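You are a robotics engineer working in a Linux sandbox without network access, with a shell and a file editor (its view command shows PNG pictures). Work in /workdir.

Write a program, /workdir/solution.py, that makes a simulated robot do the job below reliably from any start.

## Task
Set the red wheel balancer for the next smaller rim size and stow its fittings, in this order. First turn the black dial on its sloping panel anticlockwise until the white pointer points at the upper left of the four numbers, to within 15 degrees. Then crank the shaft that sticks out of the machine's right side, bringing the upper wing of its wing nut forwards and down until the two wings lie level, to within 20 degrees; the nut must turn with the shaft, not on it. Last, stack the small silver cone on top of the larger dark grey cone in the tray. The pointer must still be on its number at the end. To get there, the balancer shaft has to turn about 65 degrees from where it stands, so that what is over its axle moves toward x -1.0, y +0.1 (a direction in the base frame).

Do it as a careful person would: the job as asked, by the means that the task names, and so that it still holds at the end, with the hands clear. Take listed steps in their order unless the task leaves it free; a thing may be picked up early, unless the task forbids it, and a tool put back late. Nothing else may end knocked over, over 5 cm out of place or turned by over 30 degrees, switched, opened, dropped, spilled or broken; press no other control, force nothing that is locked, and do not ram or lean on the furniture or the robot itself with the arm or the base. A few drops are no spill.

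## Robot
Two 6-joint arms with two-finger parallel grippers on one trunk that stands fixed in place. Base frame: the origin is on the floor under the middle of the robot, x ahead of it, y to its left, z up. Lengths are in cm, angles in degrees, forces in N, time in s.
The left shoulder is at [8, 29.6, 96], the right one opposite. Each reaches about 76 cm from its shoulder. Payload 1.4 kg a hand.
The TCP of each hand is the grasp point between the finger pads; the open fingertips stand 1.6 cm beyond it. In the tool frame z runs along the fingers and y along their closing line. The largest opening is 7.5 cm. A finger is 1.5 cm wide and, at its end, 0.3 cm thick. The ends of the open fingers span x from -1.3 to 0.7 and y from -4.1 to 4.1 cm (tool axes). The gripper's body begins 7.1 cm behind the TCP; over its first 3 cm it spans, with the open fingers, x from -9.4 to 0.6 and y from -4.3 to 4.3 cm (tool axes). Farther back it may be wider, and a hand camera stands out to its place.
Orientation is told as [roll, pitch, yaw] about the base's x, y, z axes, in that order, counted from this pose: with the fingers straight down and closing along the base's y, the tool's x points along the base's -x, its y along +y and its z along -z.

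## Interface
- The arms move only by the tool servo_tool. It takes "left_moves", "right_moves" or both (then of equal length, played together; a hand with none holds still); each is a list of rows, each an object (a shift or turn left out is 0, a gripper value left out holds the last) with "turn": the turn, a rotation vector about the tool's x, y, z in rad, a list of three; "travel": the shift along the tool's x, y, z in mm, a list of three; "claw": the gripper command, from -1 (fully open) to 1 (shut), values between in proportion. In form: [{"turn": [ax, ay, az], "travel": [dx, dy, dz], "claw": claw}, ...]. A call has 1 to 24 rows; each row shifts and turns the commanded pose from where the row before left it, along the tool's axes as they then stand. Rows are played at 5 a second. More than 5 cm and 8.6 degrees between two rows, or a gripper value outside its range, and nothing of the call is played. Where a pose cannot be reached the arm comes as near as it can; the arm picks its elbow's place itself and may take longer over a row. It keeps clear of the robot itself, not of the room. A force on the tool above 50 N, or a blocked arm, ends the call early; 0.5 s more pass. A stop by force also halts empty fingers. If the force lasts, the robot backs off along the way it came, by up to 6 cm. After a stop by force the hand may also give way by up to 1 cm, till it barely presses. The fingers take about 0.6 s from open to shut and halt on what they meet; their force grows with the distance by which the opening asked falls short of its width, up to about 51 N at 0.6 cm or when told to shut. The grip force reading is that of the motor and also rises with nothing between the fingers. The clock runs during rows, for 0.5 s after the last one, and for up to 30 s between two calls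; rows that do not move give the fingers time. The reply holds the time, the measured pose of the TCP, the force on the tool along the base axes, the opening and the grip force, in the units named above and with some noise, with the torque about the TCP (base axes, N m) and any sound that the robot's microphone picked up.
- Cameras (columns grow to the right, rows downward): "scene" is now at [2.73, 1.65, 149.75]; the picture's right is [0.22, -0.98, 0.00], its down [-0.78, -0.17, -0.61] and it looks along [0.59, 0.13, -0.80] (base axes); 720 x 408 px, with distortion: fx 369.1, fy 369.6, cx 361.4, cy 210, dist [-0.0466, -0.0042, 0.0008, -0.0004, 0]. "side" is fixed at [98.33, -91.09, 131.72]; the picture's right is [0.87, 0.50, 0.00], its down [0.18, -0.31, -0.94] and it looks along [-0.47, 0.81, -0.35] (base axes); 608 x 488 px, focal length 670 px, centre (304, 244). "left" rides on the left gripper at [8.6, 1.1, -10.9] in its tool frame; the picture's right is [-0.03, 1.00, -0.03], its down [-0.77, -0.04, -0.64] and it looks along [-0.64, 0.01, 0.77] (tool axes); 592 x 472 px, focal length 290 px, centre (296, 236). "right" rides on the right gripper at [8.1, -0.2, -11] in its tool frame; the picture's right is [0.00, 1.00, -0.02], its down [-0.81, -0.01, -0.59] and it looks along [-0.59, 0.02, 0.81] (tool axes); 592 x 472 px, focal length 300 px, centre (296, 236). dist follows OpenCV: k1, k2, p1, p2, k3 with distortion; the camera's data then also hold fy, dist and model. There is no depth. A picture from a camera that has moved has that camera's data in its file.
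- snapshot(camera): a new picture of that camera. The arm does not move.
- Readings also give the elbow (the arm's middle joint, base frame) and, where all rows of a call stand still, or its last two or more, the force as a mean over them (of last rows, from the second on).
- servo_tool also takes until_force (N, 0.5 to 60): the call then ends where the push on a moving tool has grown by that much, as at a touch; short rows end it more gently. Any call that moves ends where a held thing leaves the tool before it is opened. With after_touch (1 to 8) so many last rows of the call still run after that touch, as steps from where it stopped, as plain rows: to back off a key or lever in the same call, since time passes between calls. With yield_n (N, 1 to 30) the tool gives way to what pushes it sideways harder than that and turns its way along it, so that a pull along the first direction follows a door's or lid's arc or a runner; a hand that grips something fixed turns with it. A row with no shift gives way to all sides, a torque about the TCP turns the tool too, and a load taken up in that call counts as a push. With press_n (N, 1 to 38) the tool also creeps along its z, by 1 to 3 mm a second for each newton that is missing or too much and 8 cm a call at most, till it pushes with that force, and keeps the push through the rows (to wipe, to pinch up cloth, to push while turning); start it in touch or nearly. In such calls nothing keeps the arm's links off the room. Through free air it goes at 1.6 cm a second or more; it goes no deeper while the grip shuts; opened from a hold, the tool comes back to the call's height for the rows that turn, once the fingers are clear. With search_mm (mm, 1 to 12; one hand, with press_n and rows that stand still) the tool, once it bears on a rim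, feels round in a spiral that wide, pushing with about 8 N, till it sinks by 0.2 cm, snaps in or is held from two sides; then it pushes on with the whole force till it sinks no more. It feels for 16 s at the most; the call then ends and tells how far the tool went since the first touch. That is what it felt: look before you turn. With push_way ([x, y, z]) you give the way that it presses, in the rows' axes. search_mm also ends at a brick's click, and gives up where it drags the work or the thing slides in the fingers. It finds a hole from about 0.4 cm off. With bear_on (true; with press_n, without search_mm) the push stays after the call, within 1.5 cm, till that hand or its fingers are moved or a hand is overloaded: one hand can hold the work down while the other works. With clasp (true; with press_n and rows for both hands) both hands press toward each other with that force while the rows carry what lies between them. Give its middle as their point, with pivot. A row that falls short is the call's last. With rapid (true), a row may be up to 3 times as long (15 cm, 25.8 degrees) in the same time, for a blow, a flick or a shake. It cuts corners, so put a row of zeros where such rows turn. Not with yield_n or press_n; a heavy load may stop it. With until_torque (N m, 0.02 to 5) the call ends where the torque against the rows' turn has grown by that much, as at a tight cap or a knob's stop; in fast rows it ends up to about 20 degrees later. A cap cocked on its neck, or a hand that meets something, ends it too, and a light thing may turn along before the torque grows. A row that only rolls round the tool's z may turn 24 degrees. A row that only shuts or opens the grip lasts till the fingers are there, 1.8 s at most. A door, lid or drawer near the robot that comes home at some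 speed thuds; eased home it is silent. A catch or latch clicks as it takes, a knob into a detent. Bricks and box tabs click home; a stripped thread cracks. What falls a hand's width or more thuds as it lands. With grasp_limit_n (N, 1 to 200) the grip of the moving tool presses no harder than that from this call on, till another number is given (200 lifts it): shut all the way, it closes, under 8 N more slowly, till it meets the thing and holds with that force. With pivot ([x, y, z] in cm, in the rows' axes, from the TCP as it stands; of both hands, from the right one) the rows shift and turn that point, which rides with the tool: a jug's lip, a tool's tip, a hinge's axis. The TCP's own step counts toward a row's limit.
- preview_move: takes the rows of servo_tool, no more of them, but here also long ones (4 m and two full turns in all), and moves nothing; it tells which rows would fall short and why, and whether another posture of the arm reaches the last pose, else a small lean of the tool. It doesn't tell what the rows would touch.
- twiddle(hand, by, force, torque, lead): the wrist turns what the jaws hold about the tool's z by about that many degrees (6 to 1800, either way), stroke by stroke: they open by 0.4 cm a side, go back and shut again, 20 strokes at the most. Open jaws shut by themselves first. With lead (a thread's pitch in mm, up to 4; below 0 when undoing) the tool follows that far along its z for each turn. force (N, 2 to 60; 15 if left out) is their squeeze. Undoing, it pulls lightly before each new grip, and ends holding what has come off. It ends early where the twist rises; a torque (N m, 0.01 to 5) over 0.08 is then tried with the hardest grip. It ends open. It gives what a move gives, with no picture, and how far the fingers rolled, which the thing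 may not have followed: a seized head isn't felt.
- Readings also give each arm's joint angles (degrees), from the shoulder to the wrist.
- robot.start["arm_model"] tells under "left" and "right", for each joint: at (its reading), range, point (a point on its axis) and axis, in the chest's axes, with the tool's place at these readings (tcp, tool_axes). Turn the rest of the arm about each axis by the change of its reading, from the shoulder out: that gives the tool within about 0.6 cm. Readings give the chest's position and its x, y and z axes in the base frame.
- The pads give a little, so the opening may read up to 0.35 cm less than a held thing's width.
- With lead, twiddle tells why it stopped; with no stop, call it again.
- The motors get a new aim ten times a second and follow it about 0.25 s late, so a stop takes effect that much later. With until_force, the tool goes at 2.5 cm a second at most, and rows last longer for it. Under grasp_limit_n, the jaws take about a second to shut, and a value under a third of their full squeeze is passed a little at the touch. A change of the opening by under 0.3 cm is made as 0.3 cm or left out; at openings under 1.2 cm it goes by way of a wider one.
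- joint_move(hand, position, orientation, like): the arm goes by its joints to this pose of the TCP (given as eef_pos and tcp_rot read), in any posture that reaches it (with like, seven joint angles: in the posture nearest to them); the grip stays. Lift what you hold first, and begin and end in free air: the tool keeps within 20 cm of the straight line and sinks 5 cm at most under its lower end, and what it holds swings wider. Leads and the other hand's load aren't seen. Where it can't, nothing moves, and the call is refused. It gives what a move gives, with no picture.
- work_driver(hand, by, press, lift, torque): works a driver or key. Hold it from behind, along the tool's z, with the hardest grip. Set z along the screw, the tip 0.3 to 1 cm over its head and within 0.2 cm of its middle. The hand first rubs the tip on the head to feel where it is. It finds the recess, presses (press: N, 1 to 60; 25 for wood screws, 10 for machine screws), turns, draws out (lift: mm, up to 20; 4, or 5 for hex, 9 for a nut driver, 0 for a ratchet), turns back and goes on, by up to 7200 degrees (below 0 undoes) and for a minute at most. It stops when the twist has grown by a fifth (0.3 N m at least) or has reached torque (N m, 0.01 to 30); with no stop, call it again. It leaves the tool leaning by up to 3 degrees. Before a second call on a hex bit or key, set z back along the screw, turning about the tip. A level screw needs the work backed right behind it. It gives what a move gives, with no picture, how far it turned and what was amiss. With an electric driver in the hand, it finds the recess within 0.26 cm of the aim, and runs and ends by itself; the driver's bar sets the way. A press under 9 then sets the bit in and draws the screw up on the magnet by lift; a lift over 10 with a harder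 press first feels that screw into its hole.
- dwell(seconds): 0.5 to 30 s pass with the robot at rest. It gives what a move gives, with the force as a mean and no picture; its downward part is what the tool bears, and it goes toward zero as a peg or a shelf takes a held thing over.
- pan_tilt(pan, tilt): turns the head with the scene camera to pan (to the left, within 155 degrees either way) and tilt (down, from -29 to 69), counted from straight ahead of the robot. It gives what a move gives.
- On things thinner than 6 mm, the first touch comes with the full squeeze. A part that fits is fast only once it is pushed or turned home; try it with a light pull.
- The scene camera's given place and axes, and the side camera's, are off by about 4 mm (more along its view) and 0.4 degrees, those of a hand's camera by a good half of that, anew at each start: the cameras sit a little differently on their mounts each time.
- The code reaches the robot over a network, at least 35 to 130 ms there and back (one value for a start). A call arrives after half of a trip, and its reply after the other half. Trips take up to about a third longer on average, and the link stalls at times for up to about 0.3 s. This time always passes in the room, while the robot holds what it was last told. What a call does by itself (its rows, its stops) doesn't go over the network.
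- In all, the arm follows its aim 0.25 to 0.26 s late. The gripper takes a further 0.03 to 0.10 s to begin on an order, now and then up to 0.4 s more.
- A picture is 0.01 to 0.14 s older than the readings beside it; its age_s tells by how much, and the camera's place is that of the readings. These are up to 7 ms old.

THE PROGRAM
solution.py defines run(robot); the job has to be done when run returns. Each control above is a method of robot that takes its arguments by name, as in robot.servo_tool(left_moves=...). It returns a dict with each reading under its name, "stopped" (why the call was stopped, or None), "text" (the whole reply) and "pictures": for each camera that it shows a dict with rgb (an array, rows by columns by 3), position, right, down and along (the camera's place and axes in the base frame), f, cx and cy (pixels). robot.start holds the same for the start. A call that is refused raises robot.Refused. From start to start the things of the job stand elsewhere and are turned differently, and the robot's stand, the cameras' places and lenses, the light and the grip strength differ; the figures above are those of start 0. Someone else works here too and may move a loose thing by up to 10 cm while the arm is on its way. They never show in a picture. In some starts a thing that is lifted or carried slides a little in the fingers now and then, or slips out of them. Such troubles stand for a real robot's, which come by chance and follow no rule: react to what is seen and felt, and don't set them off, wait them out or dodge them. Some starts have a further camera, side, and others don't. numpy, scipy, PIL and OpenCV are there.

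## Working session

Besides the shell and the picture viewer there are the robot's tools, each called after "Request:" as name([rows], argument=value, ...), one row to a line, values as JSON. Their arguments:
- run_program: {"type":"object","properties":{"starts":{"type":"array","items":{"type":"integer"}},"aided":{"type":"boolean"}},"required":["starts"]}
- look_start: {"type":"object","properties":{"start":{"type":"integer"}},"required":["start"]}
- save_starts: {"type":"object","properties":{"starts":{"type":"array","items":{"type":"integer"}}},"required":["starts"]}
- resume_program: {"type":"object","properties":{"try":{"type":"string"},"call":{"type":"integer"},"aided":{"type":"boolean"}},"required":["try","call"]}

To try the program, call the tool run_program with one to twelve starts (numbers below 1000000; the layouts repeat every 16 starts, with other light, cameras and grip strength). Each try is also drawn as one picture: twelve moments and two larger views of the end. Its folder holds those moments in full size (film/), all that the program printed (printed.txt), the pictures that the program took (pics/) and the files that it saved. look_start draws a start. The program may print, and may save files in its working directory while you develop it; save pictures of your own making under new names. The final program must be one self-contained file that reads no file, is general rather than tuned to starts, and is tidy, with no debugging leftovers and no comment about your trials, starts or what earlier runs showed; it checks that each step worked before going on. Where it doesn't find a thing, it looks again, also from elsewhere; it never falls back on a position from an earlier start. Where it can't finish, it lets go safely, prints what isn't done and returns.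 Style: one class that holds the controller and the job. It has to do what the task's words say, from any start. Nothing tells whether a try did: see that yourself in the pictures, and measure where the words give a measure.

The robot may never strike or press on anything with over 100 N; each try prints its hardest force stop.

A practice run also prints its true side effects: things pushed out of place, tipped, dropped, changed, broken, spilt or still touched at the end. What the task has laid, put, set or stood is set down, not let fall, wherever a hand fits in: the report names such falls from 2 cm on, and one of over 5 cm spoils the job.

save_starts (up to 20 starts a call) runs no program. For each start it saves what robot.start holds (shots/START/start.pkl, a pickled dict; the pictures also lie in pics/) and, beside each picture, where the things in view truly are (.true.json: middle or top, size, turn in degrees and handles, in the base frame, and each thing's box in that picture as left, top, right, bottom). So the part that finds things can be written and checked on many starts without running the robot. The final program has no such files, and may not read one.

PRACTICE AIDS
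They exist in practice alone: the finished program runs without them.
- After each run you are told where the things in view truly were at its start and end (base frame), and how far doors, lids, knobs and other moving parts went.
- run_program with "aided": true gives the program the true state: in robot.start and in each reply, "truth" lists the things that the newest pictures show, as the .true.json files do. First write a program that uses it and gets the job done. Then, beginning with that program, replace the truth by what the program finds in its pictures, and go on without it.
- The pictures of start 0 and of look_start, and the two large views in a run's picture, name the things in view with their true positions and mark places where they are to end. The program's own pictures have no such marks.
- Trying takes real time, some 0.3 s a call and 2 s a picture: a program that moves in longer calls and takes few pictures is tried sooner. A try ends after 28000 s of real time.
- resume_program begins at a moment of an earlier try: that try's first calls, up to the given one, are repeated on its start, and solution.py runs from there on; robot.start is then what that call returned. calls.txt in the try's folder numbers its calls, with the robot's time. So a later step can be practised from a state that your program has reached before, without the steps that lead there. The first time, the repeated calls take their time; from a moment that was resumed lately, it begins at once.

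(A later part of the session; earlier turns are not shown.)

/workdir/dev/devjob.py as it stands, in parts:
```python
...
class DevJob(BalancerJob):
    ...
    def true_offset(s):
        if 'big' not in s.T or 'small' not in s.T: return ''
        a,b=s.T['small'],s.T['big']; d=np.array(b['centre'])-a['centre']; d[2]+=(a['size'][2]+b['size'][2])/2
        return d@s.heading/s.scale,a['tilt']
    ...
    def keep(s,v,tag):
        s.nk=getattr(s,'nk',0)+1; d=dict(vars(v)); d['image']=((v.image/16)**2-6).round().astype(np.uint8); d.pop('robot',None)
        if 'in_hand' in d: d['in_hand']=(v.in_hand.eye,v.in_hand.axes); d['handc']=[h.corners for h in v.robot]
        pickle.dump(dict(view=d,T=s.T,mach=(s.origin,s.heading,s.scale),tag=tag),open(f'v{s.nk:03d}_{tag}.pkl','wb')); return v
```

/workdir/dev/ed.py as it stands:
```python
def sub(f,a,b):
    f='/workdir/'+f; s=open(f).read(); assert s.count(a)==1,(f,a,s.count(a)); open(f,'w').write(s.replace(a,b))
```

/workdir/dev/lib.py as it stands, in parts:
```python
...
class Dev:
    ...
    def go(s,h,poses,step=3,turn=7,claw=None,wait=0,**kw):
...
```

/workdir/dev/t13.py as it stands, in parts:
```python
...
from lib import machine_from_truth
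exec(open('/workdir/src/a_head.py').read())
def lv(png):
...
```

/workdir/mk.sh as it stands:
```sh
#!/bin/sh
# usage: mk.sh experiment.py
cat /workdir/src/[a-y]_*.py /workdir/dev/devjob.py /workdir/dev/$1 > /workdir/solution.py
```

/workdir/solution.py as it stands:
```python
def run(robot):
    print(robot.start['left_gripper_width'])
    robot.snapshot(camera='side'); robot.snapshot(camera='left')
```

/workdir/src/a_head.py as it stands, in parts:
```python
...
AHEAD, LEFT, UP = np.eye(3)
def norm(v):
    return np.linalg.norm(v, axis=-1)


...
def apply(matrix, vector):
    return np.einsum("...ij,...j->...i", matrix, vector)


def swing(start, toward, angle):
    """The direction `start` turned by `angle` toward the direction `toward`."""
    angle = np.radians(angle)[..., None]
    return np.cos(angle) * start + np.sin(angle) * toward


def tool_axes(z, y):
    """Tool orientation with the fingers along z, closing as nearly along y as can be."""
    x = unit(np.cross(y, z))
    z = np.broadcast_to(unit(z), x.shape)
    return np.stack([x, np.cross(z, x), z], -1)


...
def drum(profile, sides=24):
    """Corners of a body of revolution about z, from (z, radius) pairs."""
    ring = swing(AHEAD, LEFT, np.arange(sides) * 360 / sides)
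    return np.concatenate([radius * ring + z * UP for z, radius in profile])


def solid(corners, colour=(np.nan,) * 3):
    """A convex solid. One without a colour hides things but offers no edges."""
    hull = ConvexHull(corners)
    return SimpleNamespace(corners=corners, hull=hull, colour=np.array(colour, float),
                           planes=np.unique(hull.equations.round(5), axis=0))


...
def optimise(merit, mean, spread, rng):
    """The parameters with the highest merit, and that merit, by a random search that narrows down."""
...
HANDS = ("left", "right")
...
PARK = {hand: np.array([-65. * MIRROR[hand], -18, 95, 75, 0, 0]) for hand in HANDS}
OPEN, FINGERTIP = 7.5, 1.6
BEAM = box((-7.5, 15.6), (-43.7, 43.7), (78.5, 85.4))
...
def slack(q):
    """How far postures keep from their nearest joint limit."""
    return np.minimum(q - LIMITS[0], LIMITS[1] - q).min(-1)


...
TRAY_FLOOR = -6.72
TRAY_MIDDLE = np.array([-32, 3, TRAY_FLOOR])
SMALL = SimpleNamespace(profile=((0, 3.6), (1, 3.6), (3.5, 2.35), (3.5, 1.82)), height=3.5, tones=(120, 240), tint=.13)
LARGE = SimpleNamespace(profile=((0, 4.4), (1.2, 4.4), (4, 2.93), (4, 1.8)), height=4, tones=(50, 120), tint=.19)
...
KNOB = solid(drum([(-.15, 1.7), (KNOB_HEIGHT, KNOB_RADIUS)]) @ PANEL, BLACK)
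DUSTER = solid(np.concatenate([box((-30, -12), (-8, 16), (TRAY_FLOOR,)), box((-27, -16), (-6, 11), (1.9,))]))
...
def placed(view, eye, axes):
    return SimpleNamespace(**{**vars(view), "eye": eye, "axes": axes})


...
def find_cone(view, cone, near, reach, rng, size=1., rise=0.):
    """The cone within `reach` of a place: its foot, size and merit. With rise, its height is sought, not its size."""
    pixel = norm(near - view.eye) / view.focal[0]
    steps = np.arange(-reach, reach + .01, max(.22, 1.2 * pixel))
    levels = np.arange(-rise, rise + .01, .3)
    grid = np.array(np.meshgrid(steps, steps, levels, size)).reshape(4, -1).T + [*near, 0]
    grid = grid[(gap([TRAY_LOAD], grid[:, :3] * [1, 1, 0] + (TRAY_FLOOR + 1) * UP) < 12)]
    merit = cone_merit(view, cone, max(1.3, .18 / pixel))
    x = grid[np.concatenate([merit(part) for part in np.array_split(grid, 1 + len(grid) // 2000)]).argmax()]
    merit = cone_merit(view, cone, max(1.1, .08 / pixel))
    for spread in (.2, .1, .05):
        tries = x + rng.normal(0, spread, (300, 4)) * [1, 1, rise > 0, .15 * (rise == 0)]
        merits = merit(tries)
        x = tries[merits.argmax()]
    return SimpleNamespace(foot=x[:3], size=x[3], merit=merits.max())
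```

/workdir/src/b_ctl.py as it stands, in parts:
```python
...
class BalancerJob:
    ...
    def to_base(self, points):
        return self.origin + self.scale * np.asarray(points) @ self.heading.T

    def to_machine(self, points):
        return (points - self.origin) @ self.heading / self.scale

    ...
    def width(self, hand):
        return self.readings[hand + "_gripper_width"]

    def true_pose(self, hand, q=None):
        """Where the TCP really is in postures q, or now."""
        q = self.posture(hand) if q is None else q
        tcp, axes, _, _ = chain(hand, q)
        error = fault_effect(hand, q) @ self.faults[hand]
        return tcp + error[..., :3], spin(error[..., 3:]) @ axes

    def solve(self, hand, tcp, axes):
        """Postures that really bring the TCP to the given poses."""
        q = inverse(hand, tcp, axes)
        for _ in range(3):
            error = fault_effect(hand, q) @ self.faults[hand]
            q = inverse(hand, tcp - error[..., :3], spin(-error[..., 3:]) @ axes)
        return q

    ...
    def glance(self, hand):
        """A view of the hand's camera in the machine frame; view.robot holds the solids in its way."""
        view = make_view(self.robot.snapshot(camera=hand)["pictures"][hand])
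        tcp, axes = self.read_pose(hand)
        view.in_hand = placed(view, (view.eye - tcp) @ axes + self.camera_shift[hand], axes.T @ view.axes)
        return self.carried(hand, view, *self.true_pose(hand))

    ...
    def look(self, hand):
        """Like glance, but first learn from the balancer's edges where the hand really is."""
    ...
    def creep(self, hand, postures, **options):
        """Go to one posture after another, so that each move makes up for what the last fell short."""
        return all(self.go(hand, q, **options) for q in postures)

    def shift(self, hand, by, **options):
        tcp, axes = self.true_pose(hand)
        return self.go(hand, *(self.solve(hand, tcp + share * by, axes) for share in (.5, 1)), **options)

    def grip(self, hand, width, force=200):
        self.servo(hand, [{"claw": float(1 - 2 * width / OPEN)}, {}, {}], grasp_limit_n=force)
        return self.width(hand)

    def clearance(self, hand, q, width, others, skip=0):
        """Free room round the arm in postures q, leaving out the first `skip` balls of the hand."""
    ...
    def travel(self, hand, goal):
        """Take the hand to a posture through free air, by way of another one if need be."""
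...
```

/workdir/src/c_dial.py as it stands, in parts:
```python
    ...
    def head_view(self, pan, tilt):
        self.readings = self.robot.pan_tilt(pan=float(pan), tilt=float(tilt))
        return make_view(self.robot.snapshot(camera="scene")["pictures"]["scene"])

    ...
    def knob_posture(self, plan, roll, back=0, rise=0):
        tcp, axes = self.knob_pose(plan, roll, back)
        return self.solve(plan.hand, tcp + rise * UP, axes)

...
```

```bash
cd /workdir && cat src/d_crank.py src/e_cone.py src/f_run.py; echo ------; cat dev/devjob.py dev/x5.py; cat dev/ed.py; ls dev runs | head -150
```

```text
    # The shaft. It turns lightly, so the right hand's shut fingers push the wing
    # round; a grip would not fit between the nut and the robot's beam.

    def wing_axes(self, plan, angle):
        return spin(plan.rate * (angle - LEVEL)) @ plan.axes

    def wing_posture(self, plan, angle, back=0, aside=0):
        """Posture that touches the wing at this angle, or stands back and aside (toward the camera) from there."""
        axes = self.heading @ self.wing_axes(plan, angle)
        return self.solve("right", self.to_base(wing_point(angle, plan.radius)) - axes @ (WING_AT_HAND + [-aside, 0, back]), axes)

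    def plan_crank(self):
        """Where to push the wing, the tool axes (machine frame) when it lies level, and how they turn on the way."""
        def plan(x):
            return SimpleNamespace(axes=tool_axes(x[..., :3], x[..., 3:6]), rate=x[..., 6:9], radius=x[..., 9].clip(7, 9.5))

        def merit(x):
            plans, room, spare, awkward = plan(x), np.inf, np.inf, 0
            for angle, back in (WING_AT_REST, 6), (WING_AT_REST - 10, 0), (55, 0), (LEVEL, 0), (LEVEL, 6):
                q = self.wing_posture(plans, angle, back)
                side, _, fingers = np.moveaxis(self.wing_axes(plans, angle), -1, 0)
                rod = unit(wing_point(angle, plans.radius + 1) - wing_point(angle, plans.radius - 1))
                room = np.minimum(room, self.clearance("right", q, 0, wings(angle)[2:] + [TRAY_LOAD, DUSTER], skip=4))
                spare = np.minimum(spare, slack(q))
                # The fingers should lie across the wing and push end on, with the camera facing the machine.
                awkward += (1.2 * dot(side, rod) ** 2 - unit(fingers - .3 * side) @ swing(-AHEAD, -UP, angle)
                            - np.minimum(unit(fingers - .7 * side) @ LEFT, .4))
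            self.note = (room[0], spare[0], awkward[0])  # DEV
            return np.minimum(room, 2.5) + np.minimum(room, 4) + np.minimum(spare, 10) / 3 + plans.radius / 4 - awkward

        return plan(optimise(merit, [*-UP, *LEFT, *-.2 * LEFT, 8.5], [.5] * 3 + [9] * 3 + [.25] * 3 + [2], self.rng)[0])

    def read_wing(self, plan, guess):
        """The upper wing's angle, from the first place over it where it shows."""
        for back, aside in ((10, 1), (12, 5), (7, 0)):
            self.go("right", self.wing_posture(plan, np.clip(guess, 35, 75), back, aside), step=1.5)
            view = self.look("right")
            self.keep(view, 'wing')  # DEV
            angle = wing_angle(view, guess, self.rng)
            self.log('wing', angle, self.T and (self.T['balancer shaft']['now'], self.T['balancer wing nut']['now']))  # DEV
            if angle is not None:
                return angle
        raise RuntimeError("the wing nut cannot be seen")

    def push_wing(self, plan, angle, aim):
        """Push the wing from one angle to the other, or till it resists, and back off. Returns how far the hand got."""
        self.creep("right", [self.wing_posture(plan, angle - 10, back) for back in (5, 3, 1.5)])
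        self.look("right")
        for angle in np.linspace(angle - 10, aim, 3 + int((aim - angle) / 4)):
            free = self.go("right", self.wing_posture(plan, angle), step=.5, until_force=14)
            self.log('  push', round(angle), self.T and self.T['balancer shaft']['now'], self.state('right', self.wing_posture(plan, angle)))  # DEV
            if not free or norm(self.readings["right_ft_force"]) > 16:
                break
        self.shift("right", -3 * self.true_pose("right")[1][:, 2], step=1)
        return angle

    def crank_shaft(self):
        self.grip("right", 0, 10)
        self.travel("right", self.wing_posture(self.plan_crank(), 40, 12, 4))
        self.look("right")
        plan = self.plan_crank()
        self.log('plan', np.array(self.note), plan.radius)  # DEV
        self.travel("right", self.wing_posture(plan, 40, 12, 2))
        angle, aim, resisted = self.read_wing(plan, WING_AT_REST), LEVEL - 1, 0
        while angle < LEVEL - 10 and aim < LEVEL + 20 and resisted < 2:
            reached = self.push_wing(plan, angle, aim)
            angle = self.read_wing(plan, reached)
            if reached == aim:
                aim += 6
            else:
                resisted += 1
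        self.travel("right", PARK["right"])
        if abs(angle - LEVEL) > 18:
            raise RuntimeError(f"the wings stay {abs(angle - LEVEL):.0f} degrees from level and are not forced")

    # The cones. The small one's flank slopes too much to be held, so the
    # fingertips go down to the tray and take its low, straight foot.

    def cone_posture(self, plan, foot, rise=0):
        """Posture that holds the small cone with its foot `rise` over the given place (machine frame)."""
        axes = self.heading @ plan.axes
        return self.solve(plan.hand, self.to_base(foot) + rise * UP - apply(axes, plan.foot), axes)

    def held_foot(self, plan):
        """Where the foot of a cone between the fingers is now."""
        tcp, axes = self.true_pose(plan.hand)
        return self.to_machine(tcp + axes @ plan.foot)

    def plan_stack(self, hand, small, large, turn):
        """The best tool axes for this hand to move the small cone, and where its foot then is in the hand."""
        def plan(x):
            closing = swing(LEFT, -AHEAD, x[..., 0])
            axes = tool_axes(swing(-UP, np.cross(closing, UP), x[..., 1]), closing)
            return SimpleNamespace(hand=hand, axes=axes, foot=FINGERTIP * UP - .6 * np.abs(axes[..., 2:, 0]) * axes[..., 2, :])

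        def merit(x):
            q = np.array([self.cone_posture(plan(x), foot, rise) for foot, rise in ((small, 0), (small, 8), (large, 4), (large, 9))])
            room = self.clearance(hand, q, OPEN, [DUSTER, KNOB, solid(drum(LARGE.profile) + large)], skip=4).min(0)
            tips_room = np.min([norm(small + side * plan(x).axes[..., 1] - large) for side in (-4, 4)], 0) - 5
            self.note = (room[0], slack(q).min(0)[0], *x[0], q[0, 0], q[3, 0])  # DEV
            return (np.minimum(room, 1.5) + np.minimum(tips_room, 1) + np.minimum(slack(q).min(0), 18) / 4
                    - ((x[..., 1] - 14) / 14) ** 2 - ((x[..., 0] - turn) / 50) ** 2)

        x, value = optimise(merit, [turn, 20], [40, 10], self.rng)
        return SimpleNamespace(**vars(plan(x)), merit=value)

    def tray_view(self, aside=0):
        middle = self.to_base(TRAY_MIDDLE)
        view = self.head_view(np.degrees(np.arctan2(middle[1], middle[0])) + aside, 53)
        view.robot = [solid(self.to_machine(BEAM))]
        return placed(view, self.to_machine(view.eye), self.heading.T @ view.axes)

    def find_cones(self):
        """Both cones as the head camera sees them."""
        for aside, reach in ((0, 20), (-20, 20), (20, 40)):
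            view = self.tray_view(aside)
            self.keep(view, 'head')  # DEV
            small, large = (find_cone(view, cone, TRAY_MIDDLE, reach, self.rng) for cone in (SMALL, LARGE))
            self.log('head', small, large)  # DEV
            if small.merit > .5 and large.merit > .4:
                return small, large
        raise RuntimeError("the cones were not found")

    def lower(self, plan, foot, rise):
        """Lower the hand from `rise` over this place till it bears on something."""
        lightest = np.inf
        for rise in np.arange(rise, -1.6, -.5):
            before = self.held_foot(plan)[2]
            free = self.go(plan.hand, self.cone_posture(plan, foot, rise), step=.5)
            push = self.readings[plan.hand + "_ft_force"][2]
            lightest = min(lightest, push)
            self.log('  lower', round(rise, 1), push, self.held_foot(plan) - foot)  # DEV
            if not free or (push > lightest + 5 and self.held_foot(plan)[2] > before - .25):
                break

    def carry(self, plan, foot):
        """Take the hand straight to this place in short moves; False if it was stopped or lost its load."""
        start = self.held_foot(plan)
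        way = np.linspace(start, foot, 3 + int(norm((foot - start) * [.5, .5, .8])))[1:]
        return self.creep(plan.hand, self.cone_posture(plan, way), step=1)

    def pick_cone(self, plan, cone):
        """Take the small cone by its foot. Returns its place and size, or None if it isn't held."""
        hand = plan.hand
        for rises, reach in (((8, 6, 5), 3), ((4, 3.2, 2.6), 1.5)):
            self.creep(hand, [self.cone_posture(plan, cone.foot, rise) for rise in rises])
            view = self.look(hand)
            cone = find_cone(view, SMALL, cone.foot, reach, self.rng)
            self.keep(view, 'over'); self.log('over', cone)  # DEV
            if cone.merit < .55:
                return None
        for last in (False, False, True):
            self.lower(plan, cone.foot, 2)
            # The fingertips now mark the tray's height, and so how far from the camera the cone was.
            stretch = (self.held_foot(plan) - view.eye)[2] / (cone.foot - view.eye)[2]
            cone.foot, cone.size = view.eye + stretch * (cone.foot - view.eye), stretch * cone.size
            self.log('down', cone, cone.foot - self.held_foot(plan), 'dia', cone.size * 7.2 * self.scale)  # DEV
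            if last or norm(cone.foot - self.held_foot(plan)) < .6:
                break
            self.carry(plan, cone.foot + 2.5 * UP)
        return cone if self.grip(hand, 0, 40) > 2 * SMALL.profile[0][1] * cone.size * self.scale - 1 else None

    def find_seat(self, plan, size, near):
        """Where the held cone's foot has to go to stand on the large one; None if either doesn't show."""
        view = self.glance(plan.hand)
        small = find_cone(view, SMALL, self.held_foot(plan), 1.5, self.rng, size, .6)
        view.robot.append(solid(small.foot + size * drum(SMALL.profile)))
        large = find_cone(view, LARGE, near, 3, self.rng, size, .6)
        self.keep(view, 'beside'); self.log('offset', large.foot + 4 * size * UP - small.foot, small.foot - self.held_foot(plan), large.foot - near, small.merit, large.merit, 'true', self.true_offset())  # DEV
        if small.merit < .5 or large.merit < .42:
            return None
        return np.append((self.held_foot(plan) + large.foot - small.foot)[:2], near[2] + size * LARGE.height)

    def place_cone(self, plan, small, large):
        """Set the held cone down on the large one and return where. If that isn't found, put it back."""
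        near, clear = np.append(large.foot[:2], small.foot[2]), (LARGE.height * small.size + .9) * UP
        side = plan.axes[:, 1] * np.sign((small.foot - near) @ plan.axes[:, 1])
        if not (self.carry(plan, small.foot + clear) and self.carry(plan, near + 7.5 * side + clear)):
            return None
        seat = self.find_seat(plan, small.size, near)
        if seat is None:
            if self.carry(plan, small.foot + clear):
                self.lower(plan, small.foot, clear[2])
            return None
        for _ in range(3):
            if not self.carry(plan, seat + .9 * UP):
                return None
            self.lower(plan, seat, .5)
            self.keep(self.glance(plan.hand), 'stack'); self.log('set', seat - self.held_foot(plan), 'true', self.true_offset())  # DEV
            if norm((self.held_foot(plan) - seat)[:2]) < .6:
                break
        return seat

    def stack_cones(self):
        for turn in (0, 0, 35, -35, 0, 60):
            small, large = self.find_cones()
            plan = max((self.plan_stack(hand, small.foot, large.foot, turn) for hand in HANDS), key=lambda option: option.merit)
            hand = plan.hand
            self.grip(hand, OPEN)
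            self.travel(hand, self.cone_posture(plan, small.foot, 13))
            self.look(hand)
            plan = self.plan_stack(hand, small.foot, large.foot, turn)
            held = self.pick_cone(plan, small)
            self.log('picked', self.width(hand))  # DEV
            seat = held and self.place_cone(plan, held, large)
            self.grip(hand, OPEN)
            self.carry(plan, self.held_foot(plan) + 4 * UP)
            self.shift(hand, 5 * UP)
            self.travel(hand, PARK[hand])
            if seat is not None:
                view = self.tray_view()
                top = find_cone(view, SMALL, seat, 2, self.rng, held.size)
                self.keep(view, 'end'); self.log('end', top, top.foot - seat, top.foot - large.foot, 'true', self.true_offset())  # DEV
                if top.merit > .5:
                    self.loads.append(solid(top.foot + drum([(-LARGE.height, 5), (SMALL.height + .5, 4)])))
                    return
        raise RuntimeError("the small cone does not come to stand on the large one")

    # The whole job.

    def check_pointer(self):
        """Read the pointer once more, from well above the stacked cones."""
        plan = max((self.plan_dial(hand) for hand in HANDS), key=lambda option: option.merit)
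        for back, rise in ((9, 7), (12, 10)):
            self.travel(plan.hand, self.knob_posture(plan, 0, back, rise))
            view = self.look(plan.hand)
            angle = pointer_angle(view) if view.located else None
            self.keep(view, 'check'); self.log('check', angle, round(200 - self.T['rim size dial']['now'] - 80) if self.T else '')  # DEV
            if angle is not None and abs(angle - UPPER_LEFT) < 13:
                self.travel(plan.hand, PARK[plan.hand])
                return
        raise RuntimeError("the pointer is not seen on its number")

    def let_go(self):
        """Loosen each hand that is at the work, draw it back and park it."""
        for hand in HANDS:
            if self.origin is not None and np.abs(self.posture(hand) - PARK[hand]).max() > 15:
                self.grip(hand, min(self.width(hand) + 1, OPEN))
                self.shift(hand, 3 * UP - 4 * self.true_pose(hand)[1][:, 2], step=1)
                self.travel(hand, PARK[hand])

    def run(self):
        steps = [("setting the dial", self.set_dial), ("cranking the shaft", self.crank_shaft),
                 ("stacking the cones", self.stack_cones), ("checking the pointer", self.check_pointer)]
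        try:
            self.clear_the_view()
            self.find_balancer()
            while steps:
                steps[0][1]()
                del steps[0]
        except (RuntimeError, self.robot.Refused) as trouble:
            print(f"Stopped, since {trouble}. Not done: {', '.join(name for name, _ in steps)}.")
            try:
                self.let_go()
            except (RuntimeError, self.robot.Refused) as trouble:
                print(f"The hands are not parked, since {trouble}.")
------

import pickle, time as _time
np.set_printoptions(precision=1,suppress=True,linewidth=250)
class Spy:
    def __init__(s,r,j): s.r=r; s.j=j
    def __getattr__(s,n): return getattr(s.r,n)
    def snapshot(s,**k):
        r=s.r.snapshot(**k); s.j.upd(r); return r
class DevJob(BalancerJob):
    def __init__(s,robot):
        robot=Spy(robot,s)
        s.T={}; s.logf=open('log.txt','a'); s.upd(robot.start); super().__init__(robot)
    def upd(s,r):
        for t in r.get('truth') or []:
            n=t['name']
            if n=='centring cone': n='big' if t['size'][0]>7.8 else 'small'
            s.T[n]=t
    def log(s,*a): print(f"{s.readings['time']:6.1f}",*[f"<{x.foot} s{x.size:.2f} m{x.merit:.2f}>" if hasattr(x,'foot') else round(float(x),2) if isinstance(x,(float,np.floating)) else x for x in a],file=s.logf,flush=True)
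    def servo(s,hand,rows,**o):
        ok=super().servo(hand,rows,**o); r=s.readings; s.upd(r)
        if not ok: s.log('STOP',r['stopped'])
        for l in r['text'].split('\n'):
            if any(w in l for w in('sound','short','heard','reach')): s.log('  >>',l[:200])
        return ok
    def look(s,hand):
        before=s.true_pose(hand)[0]; v=super().look(hand); f=s.fit
        s.log('look',hand,v.located,f and (round(f.matched),round(float(f.share),2)),'err',f and f.x,'moved',s.true_pose(hand)[0]-before); return v
    def state(s,h,q=None):
        r=s.readings
        return f"F {np.array(r[h+'_ft_force'])@s.heading} w {r[h+'_gripper_width']} q {s.posture(h).round()}"+(f" lag {(s.read_pose(h)[0]-chain(h,q)[0])@s.heading}" if q is not None else '')
    def true_offset(s):
        if 'big' not in s.T or 'small' not in s.T: return ''
        a,b=s.T['small'],s.T['big']; d=np.array(b['centre'])-a['centre']; d[2]+=(a['size'][2]+b['size'][2])/2
        return d@s.heading/s.scale,a['tilt']
    def truth(s,cam):
        s.upd(s.robot.snapshot(camera=cam)); return s.T
    def keep(s,v,tag):
        s.nk=getattr(s,'nk',0)+1; d=dict(vars(v)); d['image']=((v.image/16)**2-6).round().astype(np.uint8); d.pop('robot',None)
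        if 'in_hand' in d: d['in_hand']=(v.in_hand.eye,v.in_hand.axes); d['handc']=[h.corners for h in v.robot]
        pickle.dump(dict(view=d,T=s.T,mach=(s.origin,s.heading,s.scale),tag=tag),open(f'v{s.nk:03d}_{tag}.pkl','wb')); return v
def run(robot):
    DevJob(robot).run()
def sub(f,a,b):
    f='/workdir/'+f; s=open(f).read(); assert s.count(a)==1,(f,a,s.count(a)); open(f,'w').write(s.replace(a,b))
dev:
__pycache__
ba.py
devjob.py
dim.json
ed.py
fing.pkl
fit9_1.pkl
fit9_14.pkl
geo.py
hull.py
kin.py
lib.py
mont.py
off.py
ortho.py
plan.py
summ.py
t1.py
t10.py
t11.py
t12.py
t13.py
t14.py
t15.py
t16.py
t17.py
t18.py
t19.py
t2.py
t20.py
t21.py
t22.py
t23.py
t24.py
t25.py
t26.py
t27.py
t28.py
t29.py
t3.py
t30.py
t31.py
t32.py
t4.py
t5.py
t6.py
t7.py
t8.py
t9.py
tri.py
vis.py
wire.py
x1.py
x2.py
x3.py
x4.py
x5.py

runs:
002_start0
003_start0
004_start10
004_start14
004_start2
004_start3
004_start5
004_start9
005_start14
006_start14
007_start14
008_start14
009_start1
009_start14
010_start0
010_start5
010_start7
011_start0
011_start5
011_start7
012_start0
012_start11
012_start5
012_start7
012_start8
012_start9
013_start14
013_start2
013_start3
013_start4
013_start7
013_start8
014_start0
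014_start1
014_start9
015_start11
015_start14
015_start3
015_start8
017_start0
017_start14
017_start2
017_start7
018_start16
018_start18
018_start25
018_start27
018_start30
019_start0
019_start14
019_start2
019_start3
019_start5
020_start14
020_start4
020_start7
020_start9
021_start33
021_start34
021_start38
021_start42
021_start44
021_start45
021_start46
021_start47
022_start42
023_start42
024_start44
025_start44
```

```bash
cd /workdir && for s in 45 46 33; do echo "### $s"; awk '/picked/{p=1} p' runs/021_start$s/log.txt | cut -c1-170 | grep -v look | sed 's/array//g; s/  */ /g'; done
```

```text
### 45
 165.4 picked 6.63
 179.1 offset [ 0. -7.9 -1. ] [-0.2 -0.1 -0.2] [-0. -0.5 -0.2] 0.67 0.49 true (([-0.3, -7.6, -0.7]), 1)
 182.3 STOP stopped in row 3 (left hand): the held thing left the tool; the commanded pose is now the measured one
 196.2 head <[-33.3 -0.6 -6.7] s0.99 m0.77> <[-32.8 -9.2 -6.7] s0.96 m0.65>
 207.7 over <[-33.5 -0.8 -6.7] s1.00 m0.81>
 211.1 over <[-33.4 -0.5 -6.7] s1.01 m0.79>
 212.4 lower 2.0 0.9 [ 0. -0.1 2.4]
 213.7 lower 1.5 1.9 [-0.1 0. 1.6]
 214.7 lower 1.0 1.5 [0.1 0. 1.1]
 215.9 lower 0.5 2.1 [0.1 0.1 0.7]
 217.1 lower 0.0 3.9 [0.1 0.1 0.2]
 218.4 lower -0.5 6.5 [0.1 0.1 0.1]
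 218.4 down <[-33.6 -0.5 -6.6] s1.00 m0.79> [-0.3 -0. 0. ] dia 6.67
 220.0 picked 6.45
 230.6 offset [-2.8 -7.3 -0.8] [-0.4 0.1 -0.2] [-0.3 -0.3 -0.1] 0.59 0.5 true (([-2.9, -7.1, -0.7]), 2)
 238.0 lower 0.5 -4.3 [-0.1 0. 0.6]
 239.2 lower 0.0 -3.6 [0.1 0. 0.6]
 240.6 lower -0.5 -2.6 [ 0.4 -0.2 0.3]
 242.1 lower -1.0 0.1 [ 0.5 -0.2 0.1]
 243.7 lower -1.5 2.8 [ 1.2 -0.5 -0. ]
 243.7 set [-1.2 0.5 0. ] true (([-1.5, 0.5, 0.1]), 0)
 247.3 lower 0.5 0.0 [-0.4 0.1 0.1]
 248.4 lower 0.0 0.4 [-0.4 0.1 0.1]
 249.6 lower -0.5 2.4 [-0.4 0.2 0. ]
 251.0 lower -1.0 4.5 [ 0.5 -0.1 -0. ]
 252.6 lower -1.5 6.8 [ 1.2 -0.4 -0.2]
 252.6 set [-1.2 0.4 0.2] true (([-1.5, 0.5, 0.1]), 0)
 257.4 lower 0.5 1.5 [-0.7 0.2 0. ]
 258.7 lower 0.0 1.9 [-0.6 0.3 0.1]
 259.9 lower -0.5 2.9 [-0.3 0.1 -0. ]
 261.1 lower -1.0 6.3 [ 0.8 -0.4 -0.1]
 262.8 lower -1.5 8.3 [ 1.2 -0.6 -0.2]
 262.8 set [-1.2 0.6 0.2] true (([-1.5, 0.7, 0.1]), 0)
 276.8 end <[-31.6 -9.9 -2.6] s0.99 m0.76> [ 1.1 -0.3 0. ] [ 1.2 -0.7 4.1] true (([-1.6, 0.7, 0.1]), 0)
 284.1 check 43.0 43
### 46
 165.0 picked 7.34
 181.3 offset [ 5. -5.1 -0.7] [ 0.5 0.6 -0.1] [ 0.3 0.9 -0. ] 0.7 0.47 true (([ 5. , -4.9, -0.6]), 0)
 188.8 lower 0.5 -2.6 [-0.1 -0.1 0.5]
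 190.0 lower 0.0 -2.2 [0. 0.1 0.3]
 191.3 lower -0.5 -0.2 [0.2 0.3 0.3]
 192.7 lower -1.0 5.2 [0.5 0.5 0.2]
 192.7 set [-0.5 -0.5 -0.2] true (([-0.6, -0.4, -0. ]), 1)
 196.2 lower 0.5 -1.4 [0. 0. 0.4]
 197.3 lower 0.0 0.6 [0. 0. 0.2]
 198.6 lower -0.5 4.3 [0.1 0. 0.2]
 198.6 set [-0.1 -0. -0.2] true (([-0.1, 0.1, -0. ]), 1)
 211.4 end <[-30.4 -7.7 -3. ] s1.00 m0.70> [ 0.6 -0.2 0. ] [0.5 0.1 3.7] true (([-0.1, 0.1, -0. ]), 1)
 217.8 check 36.0 36
### 33
 158.0 picked 6.68
 168.4 offset [-0.2 -7.9 -0.8] [ 0.2 -0. -0. ] [ 0.1 -0.4 0.1] 0.68 0.62 true (([-0.3, -7.8, -0.6]), 1)
 175.3 lower 0.5 -3.5 [-0. 0. 0.6]
 176.5 lower 0.0 -0.2 [ 0.4 -0.2 0.4]
 177.6 lower -0.5 3.0 [ 0.7 -0.3 0.3]
 177.6 set [-0.7 0.3 -0.3] true (([-0.9, 0.3, 0. ]), 0)
 180.5 lower 0.5 -2.1 [-0.3 0.1 0.5]
 181.7 lower 0.0 -0.8 [-0. 0. 0.4]
 182.8 lower -0.5 5.6 [ 0.7 -0.3 0.3]
 182.8 set [-0.7 0.3 -0.3] true (([-0.8, 0.4, 0. ]), 0)
 185.7 lower 0.5 -0.7 [ 0. -0.1 0.4]
 186.7 lower 0.0 1.3 [ 0. -0. 0.4]
 187.8 lower -0.5 4.0 [ 0.1 -0.1 0.3]
 189.2 lower -1.0 10.8 [ 0.6 -0.2 0.2]
 189.2 set [-0.6 0.2 -0.2] true (([-0.7, 0.3, 0. ]), 0)
 201.7 end <[-33.2 -5. -3.1] s0.93 m0.67> [0.8 0.5 0. ] [0.8 0.1 3.6] true (([-0.6, 0. , 0. ]), 0)
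 208.8 check 43.0 42
```

```bash
cd /workdir && cp -r src dev/src_bak1 && cat > src/e_cone.py <<'EOF'

    # The cones. The small one's flank slopes too much to be held, so the
    # fingertips go down to the tray and take its low, straight foot.

    def cone_posture(self, plan, foot, rise=0):
        """Posture that holds the small cone with its foot `rise` over the given place (machine frame)."""
        axes = self.heading @ plan.axes
        return self.solve(plan.hand, self.to_base(foot) + rise * UP - apply(axes, plan.foot), axes)

    def held_foot(self, plan):
        """Where the foot of a cone between the fingers is now."""
        tcp, axes = self.true_pose(plan.hand)
        return self.to_machine(tcp + axes @ plan.foot)

    def plan_stack(self, hand, small, large, turn):
        """Tool axes to move the small cone, its foot's place in the hand, and where to hold it to see the large one."""
        def plan(x):
            closing = swing(LEFT, -AHEAD, x[..., 0])
            axes = tool_axes(swing(-UP, np.cross(closing, UP), x[..., 1]), closing)
            return SimpleNamespace(hand=hand, axes=axes, foot=FINGERTIP * UP - .6 * np.abs(axes[..., 2:, 0]) * axes[..., 2, :],
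                                   beside=7.5 * closing * np.sign(closing @ (small - large))[..., None])

        def merit(x):
            plans = plan(x)
            stations = (small, 0), (small, 8), (large + plans.beside, 5), (large, 4), (large, 9)
            q = np.array([self.cone_posture(plans, *station) for station in stations])
            room = self.clearance(hand, q, OPEN, [DUSTER, KNOB, solid(drum(LARGE.profile) + large)], skip=4).min(0)
            tips_room = np.min([norm(small + side * plans.axes[..., 1] - large) for side in (-4, 4)], 0) - 5
            self.note = (room[0], slack(q).min(0)[0], *x[0], q[0, 0], q[3, 0])  # DEV
            return (np.minimum(room, 1.5) + np.minimum(tips_room, 1) + np.minimum(slack(q).min(0), 18) / 4
                    - ((x[..., 1] - 14) / 14) ** 2 - ((x[..., 0] - turn) / 50) ** 2)

        x, value = optimise(merit, [turn, 20], [40, 10], self.rng)
        return SimpleNamespace(**vars(plan(x)), merit=value)

    def tray_view(self, aside=0):
        middle = self.to_base(TRAY_MIDDLE)
        view = self.head_view(np.degrees(np.arctan2(middle[1], middle[0])) + aside, 53)
        view.robot = [solid(self.to_machine(BEAM))]
        return placed(view, self.to_machine(view.eye), self.heading.T @ view.axes)

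    def find_cones(self):
        """Both cones, standing in the tray, as the head camera sees them."""
        for aside, reach in ((0, 20), (-20, 20), (20, 40)):
            view = self.tray_view(aside)
            self.keep(view, 'head')  # DEV
            small, large = (find_cone(view, cone, TRAY_MIDDLE, reach, self.rng) for cone in (SMALL, LARGE))
            self.log('head', small, large, self.true_offset())  # DEV
            if small.merit > .5 and large.merit > .4 and norm(small.foot - large.foot) > 6:
                return small, large
        raise RuntimeError("the cones are not seen standing in the tray")

    def lower(self, plan, foot, rise, enough=-2.):
        """Lower the hand from `rise` over this place till it bears on something or is down to `enough`."""
        lightest = np.inf
        for rise in np.arange(rise, -1.6, -.5):
            before = self.held_foot(plan)[2]
            free = self.go(plan.hand, self.cone_posture(plan, foot, rise), step=.5)
            push, height = self.readings[plan.hand + "_ft_force"][2], self.held_foot(plan)[2]
            lightest = min(lightest, push)
            self.log('  lower', round(rise, 1), push, self.held_foot(plan) - foot)  # DEV
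            if not free or height < foot[2] + enough or (push > lightest + 5 and height > before - .25):
                break

    def carry(self, plan, foot):
        """Take the hand straight to this place in short moves; False if it was stopped or lost its load."""
        start = self.held_foot(plan)
        way = np.linspace(start, foot, 3 + int(norm((foot - start) * [.5, .5, .8])))[1:]
        return self.creep(plan.hand, self.cone_posture(plan, way), step=1) and self.width(plan.hand) > 4

    def pick_cone(self, plan, cone):
        """Take the small cone by its foot. Returns its place and size, or None if it isn't held."""
        hand, stacked = plan.hand, is_raised(cone)
        for rises, reach in (((8, 6, 5), 3), ((4, 3.2, 2.6), 1.5)):
            self.creep(hand, [self.cone_posture(plan, cone.foot, rise) for rise in rises])
            view = self.look(hand)
            cone = find_cone(view, SMALL, cone.foot, reach, self.rng)
            self.keep(view, 'over'); self.log('over', cone)  # DEV
            if cone.merit < .55:
                return None
        for last in (False, False, True):
            self.lower(plan, cone.foot, 2, .1 if stacked else -2)
            # The fingertips now mark the foot's height, and so how far from the camera the cone was.
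            stretch = (self.held_foot(plan) - view.eye)[2] / (cone.foot - view.eye)[2]
            cone.foot, cone.size = view.eye + stretch * (cone.foot - view.eye), stretch * cone.size
            self.log('down', cone, cone.foot - self.held_foot(plan), 'dia', cone.size * 7.2 * self.scale)  # DEV
            if last or norm(cone.foot - self.held_foot(plan)) < .6:
                break
            self.carry(plan, cone.foot + 2.5 * UP)
        return cone if self.grip(hand, 0, 40) > 2 * SMALL.profile[0][1] * cone.size * self.scale - 1 else None

    def see_held_cone(self, plan, size):
        """A view of the hand's camera, and the cone between the fingers as it shows there."""
        view = self.glance(plan.hand)
        held = find_cone(view, SMALL, self.held_foot(plan), 1.5, self.rng, size, .6)
        view.robot.append(solid(held.foot + size * drum(SMALL.profile)))
        return view, held

    def place_cone(self, plan, small, large):
        """Set the held cone down on the large one, whose place is kept up to date. False if that fails."""
        if not is_raised(small):
            large.foot[2] = small.foot[2]
        top = LARGE.height * small.size * UP
        over_start = np.append(small.foot[:2], large.foot[2] + top[2] + .9)
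        if not (self.carry(plan, over_start) and self.carry(plan, large.foot + plan.beside + top + .9 * UP)):
            return False
        view, held = self.see_held_cone(plan, small.size)
        seen = find_cone(view, LARGE, large.foot, 3, self.rng, small.size, .6)
        self.keep(view, 'beside'); self.log('offset', seen.foot + top - held.foot, held.foot - self.held_foot(plan), seen.foot - large.foot, held.merit, seen.merit, 'true', self.true_offset())  # DEV
        if held.merit < .5 or seen.merit < .42:
            if self.carry(plan, over_start):
                self.lower(plan, small.foot, over_start[2] - small.foot[2], .3)
            return False
        large.foot[:2] = seen.foot[:2]
        aim = large.foot + top + (self.held_foot(plan) - held.foot) * [1, 1, 0]
        for _ in range(3):
            if not self.carry(plan, aim + .9 * UP):
                return False
            self.lower(plan, aim, .5, .3)
            view, held = self.see_held_cone(plan, small.size)
            off = (held.foot - large.foot) * [1, 1, 0]
            self.keep(view, 'stack'); self.log('set', -off, held.foot - self.held_foot(plan), held.merit, 'true', self.true_offset())  # DEV
            if norm(off) < .6:
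                break
            aim -= .6 * off
        return norm(off) < 1.2

    def move_cone(self, small, large, turn):
        """One try at moving the small cone onto the large one, with the hand turned by about `turn`."""
        plan = max((self.plan_stack(hand, small.foot, large.foot, turn) for hand in HANDS), key=lambda option: option.merit)
        hand = plan.hand
        self.grip(hand, OPEN)
        self.travel(hand, self.cone_posture(plan, small.foot, 13))
        self.look(hand)
        plan = self.plan_stack(hand, small.foot, large.foot, turn)
        held = self.pick_cone(plan, small)
        self.log('picked', self.width(hand))  # DEV
        done = held is not None and self.place_cone(plan, held, large)
        self.grip(hand, OPEN)
        self.carry(plan, self.held_foot(plan) + 4 * UP)
        self.shift(hand, 5 * UP)
        self.travel(hand, PARK[hand])
        return done

    def stack_cones(self):
        small, large = self.find_cones()
        for turn in (0, 0, 35, -35, 0, 60):
            done = self.move_cone(small, large, turn)
            seat = large.foot + LARGE.height * UP
            view = self.tray_view()
            small = find_cone(view, SMALL, seat, 3, self.rng)
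            off = norm(small.foot - seat) if small.merit > .5 else np.inf
            self.keep(view, 'end'); self.log('end', done, small, small.foot - seat, 'true', self.true_offset())  # DEV
            if off > 3.5:
                small, large = self.find_cones()
                continue
            self.loads.append(solid(small.foot + drum([(-LARGE.height, 5), (SMALL.height + .5, 4)])))
            if done and off < 2:
                return
        raise RuntimeError("the small cone does not come to stand on the large one")
EOF
cd dev && python - <<'EOF'
from ed import sub
sub('src/a_head.py','''    return SimpleNamespace(foot=x[:3], size=x[3], merit=merits.max())
''','''    return SimpleNamespace(foot=x[:3], size=x[3], merit=merits.max())


def is_raised(cone):
    return cone.foot[2] > TRAY_FLOOR + LARGE.height / 2
''')
sub('src/f_run.py','''        for back, rise in ((9, 7), (12, 10)):
            self.travel(plan.hand, self.knob_posture(plan, 0, back, rise))
''','''        places = np.array([self.knob_posture(plan, 0, *off) for off in ((9, 7), (12, 10), (9, 13), (14, 14))])
        for q in places[self.clearance(plan.hand, places, self.width(plan.hand), self.loads) > 2]:
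            self.travel(plan.hand, q)
''')
EOF
cat t14.py | head -60; cat off.py
```

```text
from off import *
for st in range(16):
    j=job(st); R=[]
    for h in HANDS: p=j.plan_dial(h); R.append((p.merit,p,j.note))
    m,p,n=max(R,key=lambda r:r[0]); A=((4,2),(6,3),(6,5),(10,6),(11,8))
    K=np.array([j.knob_posture(p,0,*a) for a in A]); c=j.clearance(p.hand,K.clip(*LIMITS),5,j.loads+[KNOB]); cd=j.clearance(p.hand,K.clip(*LIMITS),5,[DUSTER],6)
    T=truth(st); B=j.to_machine(np.array(T['big']['centre'])); B[2]=TRAY_FLOOR+4
    j.loads.append(solid(B + drum([(-LARGE.height, 5), (SMALL.height + .5, 4)])))
    d=max((j.plan_dial(h) for h in HANDS),key=lambda o:o.merit); K=np.array([j.knob_posture(d,0,*a) for a in((9,7),(12,10))])
    print(st,p.hand,np.array([r[0] for r in R]),np.array(n[:5]),n[5].round(),c,cd[[1,3]],d.hand,j.clearance(d.hand,K.clip(*LIMITS),7.5,j.loads+[KNOB,DUSTER]))
import sys,glob,json,time,pickle; sys.path.insert(0,'/workdir/dev')
from summ import truth
from lib import machine_from_truth
from mont import mont
exec(''.join(open(f).read() for f in sorted(glob.glob('/workdir/src/[a-y]_*.py'))))
np.set_printoptions(precision=1,suppress=True,linewidth=200)
def lv(png):
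    d=json.load(open(png[:-4]+'.json')); d['rgb']=cv2.imread(png)[...,::-1].copy(); return make_view(d)
def job(st):
    j=BalancerJob.__new__(BalancerJob); j.rng=np.random.default_rng(0); j.origin,j.heading,j.scale=machine_from_truth(truth(st%16)); j.faults={h:FAULT_MEAN for h in HANDS}; j.loads=[WING_SWEEP,TRAY_LOAD]; return j
def toimg(v): return ((((v.image/16)**2-6).clip(0,255)/255)**.7*255).astype(np.uint8)[...,::-1].copy()
def lk(f):
    d=pickle.load(open(f,'rb')); v=SimpleNamespace(**d['view']); v.image=16*np.sqrt(v.image.astype(np.float32)+6)
    v.robot=[solid(c) for c in getattr(v,'handc',[])]; return v,d
def dots(im,px,col=(0,255,0)):
    for p in px.reshape(-1,2):
        if np.abs(p).max()<5000: cv2.circle(im,(int(round(p[0]*4)),int(round(p[1]*4))),3,col,-1,cv2.LINE_AA,2)
    return im
import re
def cone_truth(f,d):
    j=job(int(re.search(r'start(\d+)',f)[1])); T=d['T']
    return {n:(j.to_machine(np.array([*T[n]['centre'][:2],T[n]['centre'][2]-T[n]['size'][2]/2])),T[n]['size'][0]/j.scale/2/c.profile[0][1],T[n]['tilt']) for n,c in (('small',SMALL),('big',LARGE))}
```

```bash
cd /workdir && ./mk.sh x5.py && python -c "import ast;ast.parse(open('solution.py').read())" && python -m pyflakes solution.py 2>/dev/null | head
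```

```text
(no output)
```

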